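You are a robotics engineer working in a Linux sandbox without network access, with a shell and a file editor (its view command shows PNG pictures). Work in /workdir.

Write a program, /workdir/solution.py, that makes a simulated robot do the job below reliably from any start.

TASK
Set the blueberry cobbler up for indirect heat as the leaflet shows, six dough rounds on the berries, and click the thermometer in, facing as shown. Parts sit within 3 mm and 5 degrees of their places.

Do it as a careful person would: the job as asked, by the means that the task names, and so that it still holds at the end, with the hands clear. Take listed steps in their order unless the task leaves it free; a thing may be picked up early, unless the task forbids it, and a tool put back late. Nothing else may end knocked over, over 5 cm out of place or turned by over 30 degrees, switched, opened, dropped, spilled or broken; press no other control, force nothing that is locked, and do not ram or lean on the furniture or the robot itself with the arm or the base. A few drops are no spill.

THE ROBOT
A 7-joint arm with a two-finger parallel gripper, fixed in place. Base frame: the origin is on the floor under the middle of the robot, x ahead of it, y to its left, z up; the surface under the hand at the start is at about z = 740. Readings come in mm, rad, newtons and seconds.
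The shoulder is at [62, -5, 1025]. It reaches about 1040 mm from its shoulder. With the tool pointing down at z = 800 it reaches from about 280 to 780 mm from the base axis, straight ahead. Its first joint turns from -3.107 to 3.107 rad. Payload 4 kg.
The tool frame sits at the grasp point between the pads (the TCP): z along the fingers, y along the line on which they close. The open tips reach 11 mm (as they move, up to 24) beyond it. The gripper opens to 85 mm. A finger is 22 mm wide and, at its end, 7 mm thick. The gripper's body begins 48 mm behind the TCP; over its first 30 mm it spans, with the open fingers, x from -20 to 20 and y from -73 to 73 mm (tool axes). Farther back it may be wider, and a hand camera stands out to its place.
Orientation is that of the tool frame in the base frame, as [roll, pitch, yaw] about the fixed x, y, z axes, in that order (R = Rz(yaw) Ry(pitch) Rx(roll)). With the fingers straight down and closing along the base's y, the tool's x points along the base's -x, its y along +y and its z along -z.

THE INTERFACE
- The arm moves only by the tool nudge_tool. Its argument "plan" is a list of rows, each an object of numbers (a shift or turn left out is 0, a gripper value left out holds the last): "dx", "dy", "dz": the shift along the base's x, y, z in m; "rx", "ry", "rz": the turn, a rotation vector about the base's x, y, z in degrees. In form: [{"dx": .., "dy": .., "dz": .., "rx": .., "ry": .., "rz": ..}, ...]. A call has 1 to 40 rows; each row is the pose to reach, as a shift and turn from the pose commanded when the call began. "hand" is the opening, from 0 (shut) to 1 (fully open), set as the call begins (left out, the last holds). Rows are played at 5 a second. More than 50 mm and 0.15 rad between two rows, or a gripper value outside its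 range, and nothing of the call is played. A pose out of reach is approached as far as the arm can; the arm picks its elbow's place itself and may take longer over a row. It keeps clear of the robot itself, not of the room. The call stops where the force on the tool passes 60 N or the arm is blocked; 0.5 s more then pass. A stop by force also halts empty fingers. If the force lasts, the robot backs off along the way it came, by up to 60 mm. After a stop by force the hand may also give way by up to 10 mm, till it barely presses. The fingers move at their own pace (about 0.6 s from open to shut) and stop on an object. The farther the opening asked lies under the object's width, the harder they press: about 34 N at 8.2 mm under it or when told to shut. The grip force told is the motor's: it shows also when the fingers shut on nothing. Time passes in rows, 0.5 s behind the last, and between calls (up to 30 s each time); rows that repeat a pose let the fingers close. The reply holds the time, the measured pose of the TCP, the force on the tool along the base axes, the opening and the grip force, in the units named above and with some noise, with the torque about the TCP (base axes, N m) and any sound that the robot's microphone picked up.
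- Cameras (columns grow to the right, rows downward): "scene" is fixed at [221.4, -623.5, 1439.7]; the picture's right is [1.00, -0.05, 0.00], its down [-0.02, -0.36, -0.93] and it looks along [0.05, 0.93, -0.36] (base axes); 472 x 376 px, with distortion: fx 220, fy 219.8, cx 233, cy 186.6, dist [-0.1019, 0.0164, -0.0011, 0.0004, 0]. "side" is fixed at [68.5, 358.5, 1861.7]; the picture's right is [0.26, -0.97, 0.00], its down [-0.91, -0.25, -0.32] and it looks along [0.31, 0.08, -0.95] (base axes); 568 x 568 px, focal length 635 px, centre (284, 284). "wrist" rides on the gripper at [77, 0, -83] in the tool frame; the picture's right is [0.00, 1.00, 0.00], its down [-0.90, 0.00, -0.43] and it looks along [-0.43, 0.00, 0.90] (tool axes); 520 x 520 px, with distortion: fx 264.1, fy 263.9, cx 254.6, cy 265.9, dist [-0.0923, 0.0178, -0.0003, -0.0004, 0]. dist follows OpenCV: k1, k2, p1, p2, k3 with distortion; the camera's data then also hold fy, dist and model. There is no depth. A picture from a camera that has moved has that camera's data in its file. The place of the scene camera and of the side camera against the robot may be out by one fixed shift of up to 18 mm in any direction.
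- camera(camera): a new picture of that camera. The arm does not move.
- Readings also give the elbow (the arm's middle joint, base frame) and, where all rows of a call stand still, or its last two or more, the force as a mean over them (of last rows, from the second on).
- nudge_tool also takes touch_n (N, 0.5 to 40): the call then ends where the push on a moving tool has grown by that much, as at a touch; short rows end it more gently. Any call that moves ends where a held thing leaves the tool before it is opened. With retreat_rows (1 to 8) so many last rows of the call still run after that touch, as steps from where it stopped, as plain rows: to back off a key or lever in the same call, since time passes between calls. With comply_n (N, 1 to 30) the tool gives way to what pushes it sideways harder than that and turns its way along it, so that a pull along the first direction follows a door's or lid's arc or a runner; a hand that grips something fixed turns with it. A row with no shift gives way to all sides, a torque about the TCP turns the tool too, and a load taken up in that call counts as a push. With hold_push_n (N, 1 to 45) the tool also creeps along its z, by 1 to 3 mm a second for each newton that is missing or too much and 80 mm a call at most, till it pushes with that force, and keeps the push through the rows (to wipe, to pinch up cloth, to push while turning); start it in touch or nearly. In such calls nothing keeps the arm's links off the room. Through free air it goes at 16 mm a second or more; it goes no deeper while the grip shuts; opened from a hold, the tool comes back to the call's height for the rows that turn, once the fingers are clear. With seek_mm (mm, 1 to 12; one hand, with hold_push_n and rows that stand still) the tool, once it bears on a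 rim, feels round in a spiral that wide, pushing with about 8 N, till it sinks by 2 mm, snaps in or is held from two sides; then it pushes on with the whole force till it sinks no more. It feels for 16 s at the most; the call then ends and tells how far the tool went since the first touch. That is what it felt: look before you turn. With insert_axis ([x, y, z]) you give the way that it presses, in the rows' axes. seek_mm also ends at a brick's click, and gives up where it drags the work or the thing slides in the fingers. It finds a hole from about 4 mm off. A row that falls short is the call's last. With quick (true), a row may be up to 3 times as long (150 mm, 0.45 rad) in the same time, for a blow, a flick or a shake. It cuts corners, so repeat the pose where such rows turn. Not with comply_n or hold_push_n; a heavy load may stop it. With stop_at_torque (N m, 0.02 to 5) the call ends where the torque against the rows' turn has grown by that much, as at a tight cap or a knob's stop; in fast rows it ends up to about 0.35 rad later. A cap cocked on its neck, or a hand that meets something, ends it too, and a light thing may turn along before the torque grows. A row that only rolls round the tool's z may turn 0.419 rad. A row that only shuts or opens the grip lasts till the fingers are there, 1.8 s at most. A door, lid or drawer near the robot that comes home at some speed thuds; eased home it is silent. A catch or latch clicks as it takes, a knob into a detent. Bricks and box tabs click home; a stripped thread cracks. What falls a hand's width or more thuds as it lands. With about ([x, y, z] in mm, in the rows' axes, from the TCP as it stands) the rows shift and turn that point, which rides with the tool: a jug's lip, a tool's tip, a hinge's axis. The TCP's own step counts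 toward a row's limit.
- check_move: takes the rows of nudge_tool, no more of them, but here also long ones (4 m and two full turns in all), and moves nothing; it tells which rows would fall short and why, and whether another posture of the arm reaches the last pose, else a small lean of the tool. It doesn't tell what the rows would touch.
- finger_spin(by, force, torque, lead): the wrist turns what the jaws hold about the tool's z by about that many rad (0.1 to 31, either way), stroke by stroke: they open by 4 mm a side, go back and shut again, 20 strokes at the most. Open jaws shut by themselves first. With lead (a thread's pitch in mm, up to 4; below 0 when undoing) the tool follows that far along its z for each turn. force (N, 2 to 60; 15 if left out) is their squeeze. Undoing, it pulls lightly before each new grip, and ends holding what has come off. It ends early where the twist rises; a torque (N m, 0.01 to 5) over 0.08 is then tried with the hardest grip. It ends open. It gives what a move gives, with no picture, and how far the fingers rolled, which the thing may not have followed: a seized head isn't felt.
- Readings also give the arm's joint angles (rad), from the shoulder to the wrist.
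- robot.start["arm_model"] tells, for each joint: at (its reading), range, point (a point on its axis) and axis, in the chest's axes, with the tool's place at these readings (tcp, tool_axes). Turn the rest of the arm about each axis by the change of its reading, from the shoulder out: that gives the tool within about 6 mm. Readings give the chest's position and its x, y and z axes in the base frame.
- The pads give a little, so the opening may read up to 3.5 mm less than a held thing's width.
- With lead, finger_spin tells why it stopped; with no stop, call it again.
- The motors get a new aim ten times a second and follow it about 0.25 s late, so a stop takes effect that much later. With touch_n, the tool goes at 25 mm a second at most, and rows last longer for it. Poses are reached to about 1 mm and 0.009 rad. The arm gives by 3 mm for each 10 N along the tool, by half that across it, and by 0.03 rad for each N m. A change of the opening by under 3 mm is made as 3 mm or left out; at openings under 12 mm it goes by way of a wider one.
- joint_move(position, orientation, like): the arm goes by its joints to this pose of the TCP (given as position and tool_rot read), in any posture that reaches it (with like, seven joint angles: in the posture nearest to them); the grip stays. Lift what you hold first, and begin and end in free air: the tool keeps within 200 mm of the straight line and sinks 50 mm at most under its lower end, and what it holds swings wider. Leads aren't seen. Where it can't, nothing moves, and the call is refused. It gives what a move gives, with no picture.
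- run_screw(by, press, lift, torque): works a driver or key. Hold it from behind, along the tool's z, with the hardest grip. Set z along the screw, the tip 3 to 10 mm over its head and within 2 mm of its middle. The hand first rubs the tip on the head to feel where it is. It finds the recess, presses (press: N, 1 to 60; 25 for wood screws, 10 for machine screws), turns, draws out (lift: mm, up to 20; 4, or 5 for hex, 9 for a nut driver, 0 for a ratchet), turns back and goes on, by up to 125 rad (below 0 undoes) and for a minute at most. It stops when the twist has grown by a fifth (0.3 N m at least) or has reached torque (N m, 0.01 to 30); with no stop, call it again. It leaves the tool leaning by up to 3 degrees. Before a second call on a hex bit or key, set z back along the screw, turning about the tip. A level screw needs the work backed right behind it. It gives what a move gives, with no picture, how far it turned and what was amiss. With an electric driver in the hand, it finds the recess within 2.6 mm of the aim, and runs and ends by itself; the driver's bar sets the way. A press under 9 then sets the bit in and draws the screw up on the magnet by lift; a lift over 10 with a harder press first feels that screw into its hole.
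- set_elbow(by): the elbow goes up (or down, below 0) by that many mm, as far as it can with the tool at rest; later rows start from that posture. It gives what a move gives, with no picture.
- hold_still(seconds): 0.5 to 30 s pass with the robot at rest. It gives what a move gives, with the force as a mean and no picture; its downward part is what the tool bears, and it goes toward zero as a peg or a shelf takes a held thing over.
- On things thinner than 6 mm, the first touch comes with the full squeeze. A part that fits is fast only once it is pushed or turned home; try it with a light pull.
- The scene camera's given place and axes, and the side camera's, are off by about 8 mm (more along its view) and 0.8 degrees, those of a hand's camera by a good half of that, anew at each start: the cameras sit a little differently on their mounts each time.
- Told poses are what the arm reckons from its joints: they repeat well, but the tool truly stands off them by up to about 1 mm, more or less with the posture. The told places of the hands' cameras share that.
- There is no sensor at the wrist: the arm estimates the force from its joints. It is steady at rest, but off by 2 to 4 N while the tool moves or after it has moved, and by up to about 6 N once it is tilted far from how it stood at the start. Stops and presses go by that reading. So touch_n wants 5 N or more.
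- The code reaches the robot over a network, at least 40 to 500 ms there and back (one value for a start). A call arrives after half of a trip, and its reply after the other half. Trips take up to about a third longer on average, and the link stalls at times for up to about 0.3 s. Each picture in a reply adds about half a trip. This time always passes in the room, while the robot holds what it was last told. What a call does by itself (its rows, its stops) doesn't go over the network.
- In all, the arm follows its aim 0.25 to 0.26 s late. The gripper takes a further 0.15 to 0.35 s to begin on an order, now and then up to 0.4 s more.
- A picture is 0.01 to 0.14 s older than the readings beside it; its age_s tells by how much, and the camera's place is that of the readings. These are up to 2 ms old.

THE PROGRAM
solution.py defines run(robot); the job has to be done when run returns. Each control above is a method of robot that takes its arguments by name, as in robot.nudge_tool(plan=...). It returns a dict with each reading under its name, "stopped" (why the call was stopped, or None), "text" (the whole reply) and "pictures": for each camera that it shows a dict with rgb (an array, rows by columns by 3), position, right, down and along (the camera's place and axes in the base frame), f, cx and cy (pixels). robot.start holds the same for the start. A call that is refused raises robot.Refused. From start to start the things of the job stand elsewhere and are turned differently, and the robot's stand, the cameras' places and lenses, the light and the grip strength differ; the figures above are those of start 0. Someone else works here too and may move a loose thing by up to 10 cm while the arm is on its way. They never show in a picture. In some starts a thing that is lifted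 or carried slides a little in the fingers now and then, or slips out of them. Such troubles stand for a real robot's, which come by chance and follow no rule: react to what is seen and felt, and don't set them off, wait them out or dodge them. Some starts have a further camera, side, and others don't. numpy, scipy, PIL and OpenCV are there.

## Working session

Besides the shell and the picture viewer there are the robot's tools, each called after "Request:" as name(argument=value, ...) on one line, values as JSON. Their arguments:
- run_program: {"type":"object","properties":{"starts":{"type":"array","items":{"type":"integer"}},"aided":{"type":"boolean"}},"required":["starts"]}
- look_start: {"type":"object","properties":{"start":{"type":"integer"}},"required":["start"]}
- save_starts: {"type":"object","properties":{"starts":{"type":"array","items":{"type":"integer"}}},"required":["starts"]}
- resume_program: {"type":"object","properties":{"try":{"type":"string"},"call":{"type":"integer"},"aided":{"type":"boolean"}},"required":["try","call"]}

Start 0 reads:
time_s: 0.0
position: [463.5, 284.1, 1051.1]
tool_rot: [-3.141, 0.0, 3.141]
wrist_force: [0.0, 0.0, 0.0]
ft_torque: [0.0, 0.0, 0.0]
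opening: 85.3
gripper_force: 0.1
joint angles: [0.443, 0.466, -0.279, 1.255, 0.124, 1.436, 2.431]
elbow: [231.1, 75.1, 1402.1]
chest position: [-0.1, -0.1, 1024.7]
chest axes: [[1.0, 0.0004, 0.0], [-0.0004, 1.0, 0.0], [0.0, 0.0, 1.0]]
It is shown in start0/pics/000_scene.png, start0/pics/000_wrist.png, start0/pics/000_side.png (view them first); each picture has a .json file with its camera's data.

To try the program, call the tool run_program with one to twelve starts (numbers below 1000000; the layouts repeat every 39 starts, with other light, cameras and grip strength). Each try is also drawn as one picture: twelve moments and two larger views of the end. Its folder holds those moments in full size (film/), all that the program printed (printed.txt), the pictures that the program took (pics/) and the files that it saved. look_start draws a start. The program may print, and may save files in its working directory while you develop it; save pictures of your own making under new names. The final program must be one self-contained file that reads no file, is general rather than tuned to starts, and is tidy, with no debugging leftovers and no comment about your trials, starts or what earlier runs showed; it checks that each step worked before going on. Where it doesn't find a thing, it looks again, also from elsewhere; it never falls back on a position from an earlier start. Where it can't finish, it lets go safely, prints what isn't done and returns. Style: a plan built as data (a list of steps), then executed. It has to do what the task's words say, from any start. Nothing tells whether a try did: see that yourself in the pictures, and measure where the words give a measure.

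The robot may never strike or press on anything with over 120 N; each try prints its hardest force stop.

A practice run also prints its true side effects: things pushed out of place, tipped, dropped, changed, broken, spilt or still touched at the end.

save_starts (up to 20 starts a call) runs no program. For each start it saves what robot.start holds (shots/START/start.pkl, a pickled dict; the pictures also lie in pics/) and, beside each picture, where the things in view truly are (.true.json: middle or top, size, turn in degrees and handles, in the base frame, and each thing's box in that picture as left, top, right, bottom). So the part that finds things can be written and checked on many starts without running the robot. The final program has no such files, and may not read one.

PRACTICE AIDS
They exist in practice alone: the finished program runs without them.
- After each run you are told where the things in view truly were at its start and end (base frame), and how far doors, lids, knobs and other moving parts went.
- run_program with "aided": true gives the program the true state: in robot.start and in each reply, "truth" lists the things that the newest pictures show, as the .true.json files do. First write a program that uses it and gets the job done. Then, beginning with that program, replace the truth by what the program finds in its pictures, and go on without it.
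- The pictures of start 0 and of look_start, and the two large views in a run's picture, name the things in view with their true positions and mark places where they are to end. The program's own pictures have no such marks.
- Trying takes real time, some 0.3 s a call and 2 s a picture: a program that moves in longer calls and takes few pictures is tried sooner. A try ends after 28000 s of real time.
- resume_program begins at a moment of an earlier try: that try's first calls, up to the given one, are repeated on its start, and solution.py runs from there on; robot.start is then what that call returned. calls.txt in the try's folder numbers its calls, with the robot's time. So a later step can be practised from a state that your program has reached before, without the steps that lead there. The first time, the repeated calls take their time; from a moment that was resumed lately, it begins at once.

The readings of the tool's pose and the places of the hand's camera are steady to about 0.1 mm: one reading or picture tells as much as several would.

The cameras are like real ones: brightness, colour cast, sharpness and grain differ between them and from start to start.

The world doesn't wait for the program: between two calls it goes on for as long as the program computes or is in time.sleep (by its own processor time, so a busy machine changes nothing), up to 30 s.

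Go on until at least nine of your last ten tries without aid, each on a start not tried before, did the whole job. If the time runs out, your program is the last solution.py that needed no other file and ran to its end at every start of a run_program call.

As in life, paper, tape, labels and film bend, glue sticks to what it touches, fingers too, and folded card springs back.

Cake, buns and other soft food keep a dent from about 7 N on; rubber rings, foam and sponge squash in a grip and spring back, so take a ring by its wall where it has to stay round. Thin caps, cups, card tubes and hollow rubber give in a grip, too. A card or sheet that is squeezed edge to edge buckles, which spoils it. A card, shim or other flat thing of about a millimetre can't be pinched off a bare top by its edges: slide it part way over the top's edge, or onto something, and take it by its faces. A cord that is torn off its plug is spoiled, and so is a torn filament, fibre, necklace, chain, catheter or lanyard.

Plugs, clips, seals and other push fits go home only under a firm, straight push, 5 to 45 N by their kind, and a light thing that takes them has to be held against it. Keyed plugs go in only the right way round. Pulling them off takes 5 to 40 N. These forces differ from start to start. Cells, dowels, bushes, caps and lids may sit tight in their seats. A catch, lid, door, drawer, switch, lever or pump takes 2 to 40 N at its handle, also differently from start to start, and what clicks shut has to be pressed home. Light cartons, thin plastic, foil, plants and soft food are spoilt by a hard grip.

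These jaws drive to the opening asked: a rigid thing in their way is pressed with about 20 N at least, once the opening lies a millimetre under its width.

```bash
cd /workdir; ls -laR . | head -60; cat start0/pics/*.json; nproc; free -g; python3 -c "import cv2, scipy, numpy; print(cv2.__version__, scipy.__version__, numpy.__version__)"
```

```text
.:
total 16
drwxr-xr-x  4 agent agent 4096 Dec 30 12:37 .
drwxr-xr-x 22 root  root  4096 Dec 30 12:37 ..
drwxr-xr-x  2 agent agent 4096 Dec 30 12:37 pics
drwxr-xr-x  3 agent agent 4096 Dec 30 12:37 start0

./pics:
total 8
drwxr-xr-x 2 agent agent 4096 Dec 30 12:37 .
drwxr-xr-x 4 agent agent 4096 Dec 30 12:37 ..

./start0:
total 12
drwxr-xr-x 3 agent agent 4096 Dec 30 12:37 .
drwxr-xr-x 4 agent agent 4096 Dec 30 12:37 ..
drwxr-xr-x 2 agent agent 4096 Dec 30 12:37 pics

./start0/pics:
total 1212
drwxr-xr-x 2 agent agent   4096 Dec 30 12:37 .
drwxr-xr-x 3 agent agent   4096 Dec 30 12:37 ..
-rw-r--r-- 1 agent agent    274 Jan  1  1970 000_scene.json
-rw-r--r-- 1 agent agent 284368 Jan  1  1970 000_scene.png
-rw-r--r-- 1 agent agent    195 Jan  1  1970 000_side.json
-rw-r--r-- 1 agent agent 538132 Jan  1  1970 000_side.png
-rw-r--r-- 1 agent agent    272 Jan  1  1970 000_wrist.json
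-rw-r--r-- 1 agent agent 392318 Jan  1  1970 000_wrist.png
{"position": [221.4, -623.5, 1439.7], "right": [0.9987, -0.05, 0.0], "down": [-0.0181, -0.3611, -0.9324], "along": [0.0466, 0.9312, -0.3616], "f": 220.0, "cx": 233.0, "cy": 186.6, "fy": 219.8, "dist": [-0.1019, 0.0164, -0.0011, 0.0004, 0], "model": "radial", "age_s": 0.094}{"position": [68.5, 358.5, 1861.7], "right": [0.2614, -0.9652, 0.0], "down": [-0.9145, -0.2476, -0.3198], "along": [0.3087, 0.0836, -0.9475], "f": 634.9, "cx": 284.0, "cy": 284.0, "age_s": 0.096}{"position": [386.8, 284.1, 1134.5], "right": [-0.001, 1.0, 0.0004], "down": [0.9027, 0.0008, 0.4303], "along": [0.4303, 0.0008, -0.9027], "f": 264.1, "cx": 254.6, "cy": 265.9, "fy": 263.9, "dist": [-0.0923, 0.0178, -0.0003, -0.0004, 0], "model": "radial", "age_s": 0.076}2
               total        used        free      shared  buff/cache   available
Mem:               3           0           3           0           0           3
Swap:              0           0           0
4.12.0 1.16.1 2.3.5
```

View /workdir/start0/pics/000_scene.png

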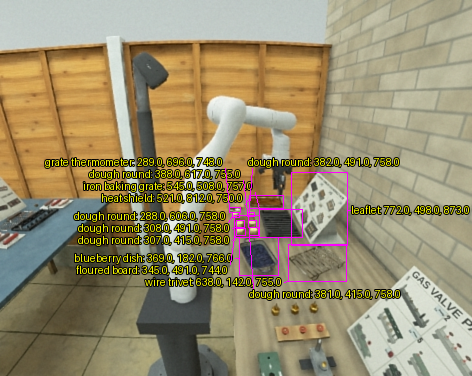

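View /workdir/start0/pics/000_wrist.png

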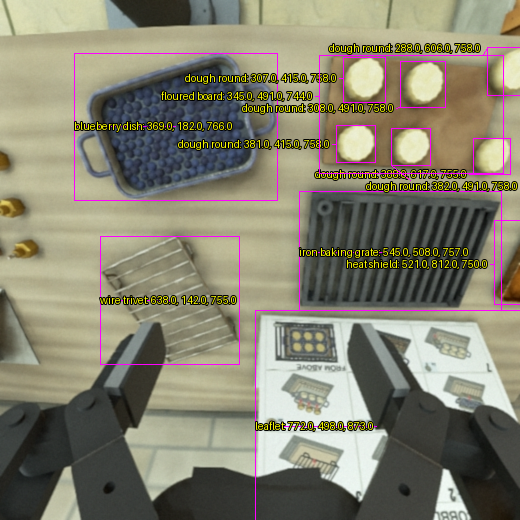

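View /workdir/start0/pics/000_side.png

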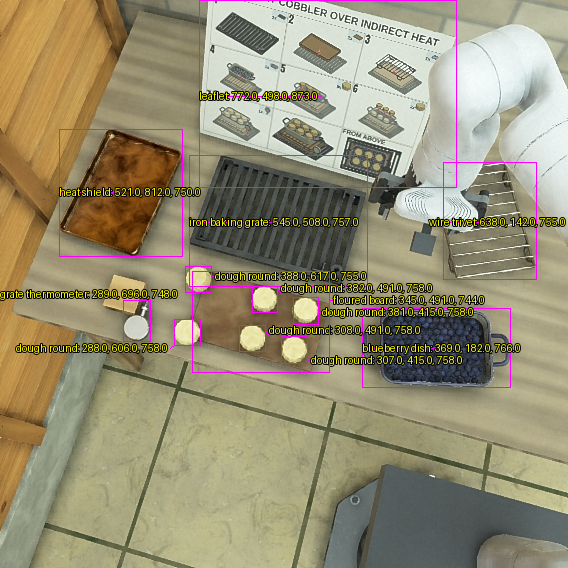

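Request:
save_starts(starts=[0,1,2,3,4,5,6,7,8,9,10,11,12,13,14,15,16,17,18,19])

```text
shots/0: start.pkl, pics/000_scene.true.json, pics/000_wrist.true.json, pics/000_side.true.json
shots/1: start.pkl, pics/000_scene.true.json, pics/000_wrist.true.json, pics/000_side.true.json
shots/2: start.pkl, pics/000_scene.true.json, pics/000_wrist.true.json, pics/000_side.true.json
shots/3: start.pkl, pics/000_scene.true.json, pics/000_wrist.true.json, pics/000_side.true.json
shots/4: start.pkl, pics/000_scene.true.json, pics/000_wrist.true.json, pics/000_side.true.json
shots/5: start.pkl, pics/000_scene.true.json, pics/000_wrist.true.json, pics/000_side.true.json
shots/6: start.pkl, pics/000_scene.true.json, pics/000_wrist.true.json, pics/000_side.true.json
shots/7: start.pkl, pics/000_scene.true.json, pics/000_wrist.true.json, pics/000_side.true.json
shots/8: start.pkl, pics/000_scene.true.json, pics/000_wrist.true.json, pics/000_side.true.json
shots/9: start.pkl, pics/000_scene.true.json, pics/000_wrist.true.json, pics/000_side.true.json
shots/10: start.pkl, pics/000_scene.true.json, pics/000_wrist.true.json, pics/000_side.true.json
shots/11: start.pkl, pics/000_scene.true.json, pics/000_wrist.true.json, pics/000_side.true.json
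shots/12: start.pkl, pics/000_scene.true.json, pics/000_wrist.true.json, pics/000_side.true.json
shots/13: start.pkl, pics/000_scene.true.json, pics/000_wrist.true.json, pics/000_side.true.json
shots/14: start.pkl, pics/000_scene.true.json, pics/000_wrist.true.json, pics/000_side.true.json
shots/15: start.pkl, pics/000_scene.true.json, pics/000_wrist.true.json, pics/000_side.true.json
shots/16: start.pkl, pics/000_scene.true.json, pics/000_wrist.true.json, pics/000_side.true.json
shots/17: start.pkl, pics/000_scene.true.json, pics/000_wrist.true.json, pics/000_side.true.json
shots/18: start.pkl, pics/000_scene.true.json, pics/000_wrist.true.json, pics/000_side.true.json
shots/19: start.pkl, pics/000_scene.true.json, pics/000_wrist.true.json, pics/000_side.true.json
```

Request:
look_start(start=1)

```text
time_s: 0.0
position: [65.3, 463.7, 1026.0]
tool_rot: [3.142, 0.0, 3.142]
wrist_force: [0.0, 0.0, 0.0]
ft_torque: [0.0, 0.0, 0.0]
opening: 85.2
gripper_force: 0.1
joint angles: [1.559, 0.387, 0.002, 1.436, 0.0, 1.316, 1.587]
elbow: [66.9, 159.0, 1413.9]
chest position: [0.0, 0.1, 1024.7]
chest axes: [[1.0, 0.0004, 0.0], [-0.0004, 1.0, 0.0], [0.0, 0.0, 1.0]]
pictures: runs/002_start1/pics/000_scene.png, runs/002_start1/pics/000_wrist.png, runs/002_start1/pics/000_side.png
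```

Request:
save_starts(starts=[20,21,22,23,24,25,26,27,28,29,30,31,32,33,34,35,36,37,38])

```text
shots/20: start.pkl, pics/000_scene.true.json, pics/000_wrist.true.json, pics/000_side.true.json
shots/21: start.pkl, pics/000_scene.true.json, pics/000_wrist.true.json, pics/000_side.true.json
shots/22: start.pkl, pics/000_scene.true.json, pics/000_wrist.true.json, pics/000_side.true.json
shots/23: start.pkl, pics/000_scene.true.json, pics/000_wrist.true.json, pics/000_side.true.json
shots/24: start.pkl, pics/000_scene.true.json, pics/000_wrist.true.json, pics/000_side.true.json
shots/25: start.pkl, pics/000_scene.true.json, pics/000_wrist.true.json, pics/000_side.true.json
shots/26: start.pkl, pics/000_scene.true.json, pics/000_wrist.true.json, pics/000_side.true.json
shots/27: start.pkl, pics/000_scene.true.json, pics/000_wrist.true.json, pics/000_side.true.json
shots/28: start.pkl, pics/000_scene.true.json, pics/000_wrist.true.json, pics/000_side.true.json
shots/29: start.pkl, pics/000_scene.true.json, pics/000_wrist.true.json, pics/000_side.true.json
shots/30: start.pkl, pics/000_scene.true.json, pics/000_wrist.true.json, pics/000_side.true.json
shots/31: start.pkl, pics/000_scene.true.json, pics/000_wrist.true.json, pics/000_side.true.json
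shots/32: start.pkl, pics/000_scene.true.json, pics/000_wrist.true.json, pics/000_side.true.json
shots/33: start.pkl, pics/000_scene.true.json, pics/000_wrist.true.json, pics/000_side.true.json
shots/34: start.pkl, pics/000_scene.true.json, pics/000_wrist.true.json, pics/000_side.true.json
shots/35: start.pkl, pics/000_scene.true.json, pics/000_wrist.true.json, pics/000_side.true.json
shots/36: start.pkl, pics/000_scene.true.json, pics/000_wrist.true.json, pics/000_side.true.json
shots/37: start.pkl, pics/000_scene.true.json, pics/000_wrist.true.json, pics/000_side.true.json
shots/38: start.pkl, pics/000_scene.true.json, pics/000_wrist.true.json, pics/000_side.true.json
```

```bash
cd /workdir; ls shots/0 shots/0/pics; cat shots/0/pics/000_side.true.json; echo; python3 -c "
import pickle
d=pickle.load(open('shots/0/start.pkl','rb'))
for k,v in d.items():
    if k!='pictures': print(k, v)
print({k:{a:(b if a!='rgb' else b.shape) for a,b in v.items()} for k,v in d['pictures'].items()})
"
```

```text
shots/0:
pics
start.pkl

shots/0/pics:
000_scene.json
000_scene.png
000_scene.true.json
000_side.json
000_side.png
000_side.true.json
000_wrist.json
000_wrist.png
000_wrist.true.json
{"time_s": 0.0, "things": [{"name": "iron baking grate", "centre": [545.0, 508.0, 757.0], "size": [292.0, 192.0, 34.0], "yaw": -91.0, "tilt": 0, "foot_top_z": [740.0, 774.0], "box": [189, 155, 367, 286]}, {"name": "heat shield", "centre": [521.0, 812.0, 750.0], "size": [230.0, 160.0, 20.0], "yaw": 176.0, "tilt": 0, "foot_top_z": [740.0, 760.0], "box": [59, 129, 182, 256]}, {"name": "wire trivet", "centre": [638.0, 142.0, 755.0], "size": [219.0, 149.0, 30.0], "yaw": -156.0, "tilt": 0, "foot_top_z": [740.0, 770.0], "box": [443, 162, 536, 279]}, {"name": "blueberry dish", "centre": [369.0, 182.0, 766.0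], "size": [255.0, 130.0, 52.0], "yaw": -77.0, "tilt": 0, "foot_top_z": [740.0, 792.0], "handles": [[342.0, 300.0, 786.0], [396.0, 64.0, 786.0]], "box": [362, 308, 510, 387]}, {"name": "dough round", "centre": [288.0, 606.0, 758.0], "size": [44.0, 44.0, 20.0], "yaw": 1.0, "tilt": 0, "foot_top_z": [748.0, 768.0], "box": [174, 319, 200, 345]}, {"name": "dough round", "centre": [308.0, 491.0, 758.0], "size": [44.0, 44.0, 20.0], "yaw": -68.0, "tilt": 0, "foot_top_z": [748.0, 768.0], "box": [239, 325, 265, 351]}, {"name": "dough round", "centre": [307.0, 415.0, 758.0], "size": [44.0, 44.0, 20.0], "yaw": -45.0, "tilt": 0, "foot_top_z": [748.0, 768.0], "box": [281, 336, 307, 363]}, {"name": "dough round", "centre": [388.0, 617.0, 755.0], "size": [44.0, 44.0, 20.0], "yaw": 38.0, "tilt": 16, "foot_top_z": [737.0, 773.0], "box": [185, 266, 211, 292]}, {"name": "dough round", "centre": [382.0, 491.0, 758.0], "size": [44.0, 44.0, 20.0], "yaw": 1.0, "tilt": 0, "foot_top_z": [748.0, 768.0], "box": [252, 286, 277, 312]}, {"name": "dough round", "centre": [381.0, 415.0, 758.0], "size": [44.0, 44.0, 20.0], "yaw": 24.0, "tilt": 0, "foot_top_z": [748.0, 768.0], "box": [293, 297, 318, 324]}, {"name": "grate thermometer", "centre": [289.0, 696.0, 748.0], "size": [46.0, 16.0, 77.0], "yaw": -92.0, "tilt": 91, "foot_top_z": [739.0, 756.0], "box": [123, 300, 150, 341]}, {"name": "floured board", "centre": [345.0, 491.0, 744.0], "size": [230.0, 130.0, 8.0], "yaw": -91.0, "tilt": 0, "foot_top_z": [740.0, 748.0], "box": [192, 271, 329, 372]}, {"name": "leaflet", "centre": [772.0, 498.0, 873.0], "size": [420.0, 193.0, 265.0], "yaw": -93.0, "tilt": 0, "foot_top_z": [740.0, 1005.0], "box": [199, 0, 456, 187]}]}
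stopped None
text time_s: 0.0
position: [463.5, 284.1, 1051.1]
tool_rot: [-3.141, 0.0, 3.141]
wrist_force: [0.0, 0.0, 0.0]
ft_torque: [0.0, 0.0, 0.0]
opening: 85.3
gripper_force: 0.1
joint angles: [0.443, 0.466, -0.279, 1.255, 0.124, 1.436, 2.431]
elbow: [231.1, 75.1, 1402.1]
chest position: [-0.1, -0.1, 1024.7]
chest axes: [[1.0, 0.0004, 0.0], [-0.0004, 1.0, 0.0], [0.0, 0.0, 1.0]]
time_s 0.0
position [463.5, 284.1, 1051.1]
tool_rot [-3.141, 0.0, 3.141]
wrist_force [0.0, 0.0, 0.0]
ft_torque [0.0, 0.0, 0.0]
opening 85.3
gripper_force 0.1
joint angles [0.443, 0.466, -0.279, 1.255, 0.124, 1.436, 2.431]
elbow [231.1, 75.1, 1402.1]
chest position [-0.1, -0.1, 1024.7]
chest axes [[1.0, 0.0004, 0.0], [-0.0004, 1.0, 0.0], [0.0, 0.0, 1.0]]
arm_model {'at': [0.44366, 0.4653, -0.27873, 1.25524, 0.12444, 1.43693, 2.43124], 'range': [[-3.05433, 3.05433], [-2.19911, 2.19911], [-3.05433, 3.05433], [0.03491, 2.53073], [-3.05433, 3.05433], [-2.04204, 2.04204], [-3.05433, 3.05433]], 'point': [[60.0, 0.0, -128.4], [62.3, -4.9, 0.0], [150.3, 29.9, 188.0], [231.5, 75.3, 376.8], [384.0, 214.9, 349.9], [463.5, 283.6, 335.9], [463.4, 283.8, 168.4]], 'axis': [[0.0, 0.0, 1.0], [-0.4293, 0.9032, 0.0], [-0.4052, -0.1926, -0.8937], [-0.6348, 0.7628, 0.1234], [-0.7512, -0.6466, 0.1327], [-0.6524, 0.7579, 0.0003], [-0.0003, -0.0007, 1.0]], 'slides': [False, False, False, False, False, False, False], 'tcp': [463.5, 283.9, 26.4], 'tool_axes': [[-1.0, -0.0003, -0.0003], [-0.0003, 1.0, 0.0007], [0.0003, 0.0007, -1.0]]}
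{'scene': {'position': array([ 221.4, -623.5, 1439.7]), 'right': array([ 0.9987, -0.05  ,  0.    ]), 'down': array([-0.0181, -0.3611, -0.9324]), 'along': array([ 0.0466,  0.9312, -0.3616]), 'f': 220.0, 'cx': 233.0, 'cy': 186.6, 'fy': 219.8, 'dist': array([-0.1019,  0.0164, -0.0011,  0.0004,  0.    ]), 'model': 'radial', 'age_s': 0.094, 'rgb': (376, 472, 3)}, 'wrist': {'position': array([ 386.8,  284.1, 1134.5]), 'right': array([-1.e-03,  1.e+00,  4.e-04]), 'down': array([9.027e-01, 8.000e-04, 4.303e-01]), 'along': array([ 4.303e-01,  8.000e-04, -9.027e-01]), 'f': 264.1, 'cx': 254.6, 'cy': 265.9, 'fy': 263.9, 'dist': array([-0.0923,  0.0178, -0.0003, -0.0004,  0.    ]), 'model': 'radial', 'age_s': 0.076, 'rgb': (520, 520, 3)}, 'side': {'position': array([  68.5,  358.5, 1861.7]), 'right': array([ 0.2614, -0.9652,  0.    ]), 'down': array([-0.9145, -0.2476, -0.3198]), 'along': array([ 0.3087,  0.0836, -0.9475]), 'f': 634.9, 'cx': 284.0, 'cy': 284.0, 'age_s': 0.096, 'rgb': (568, 568, 3)}}
```

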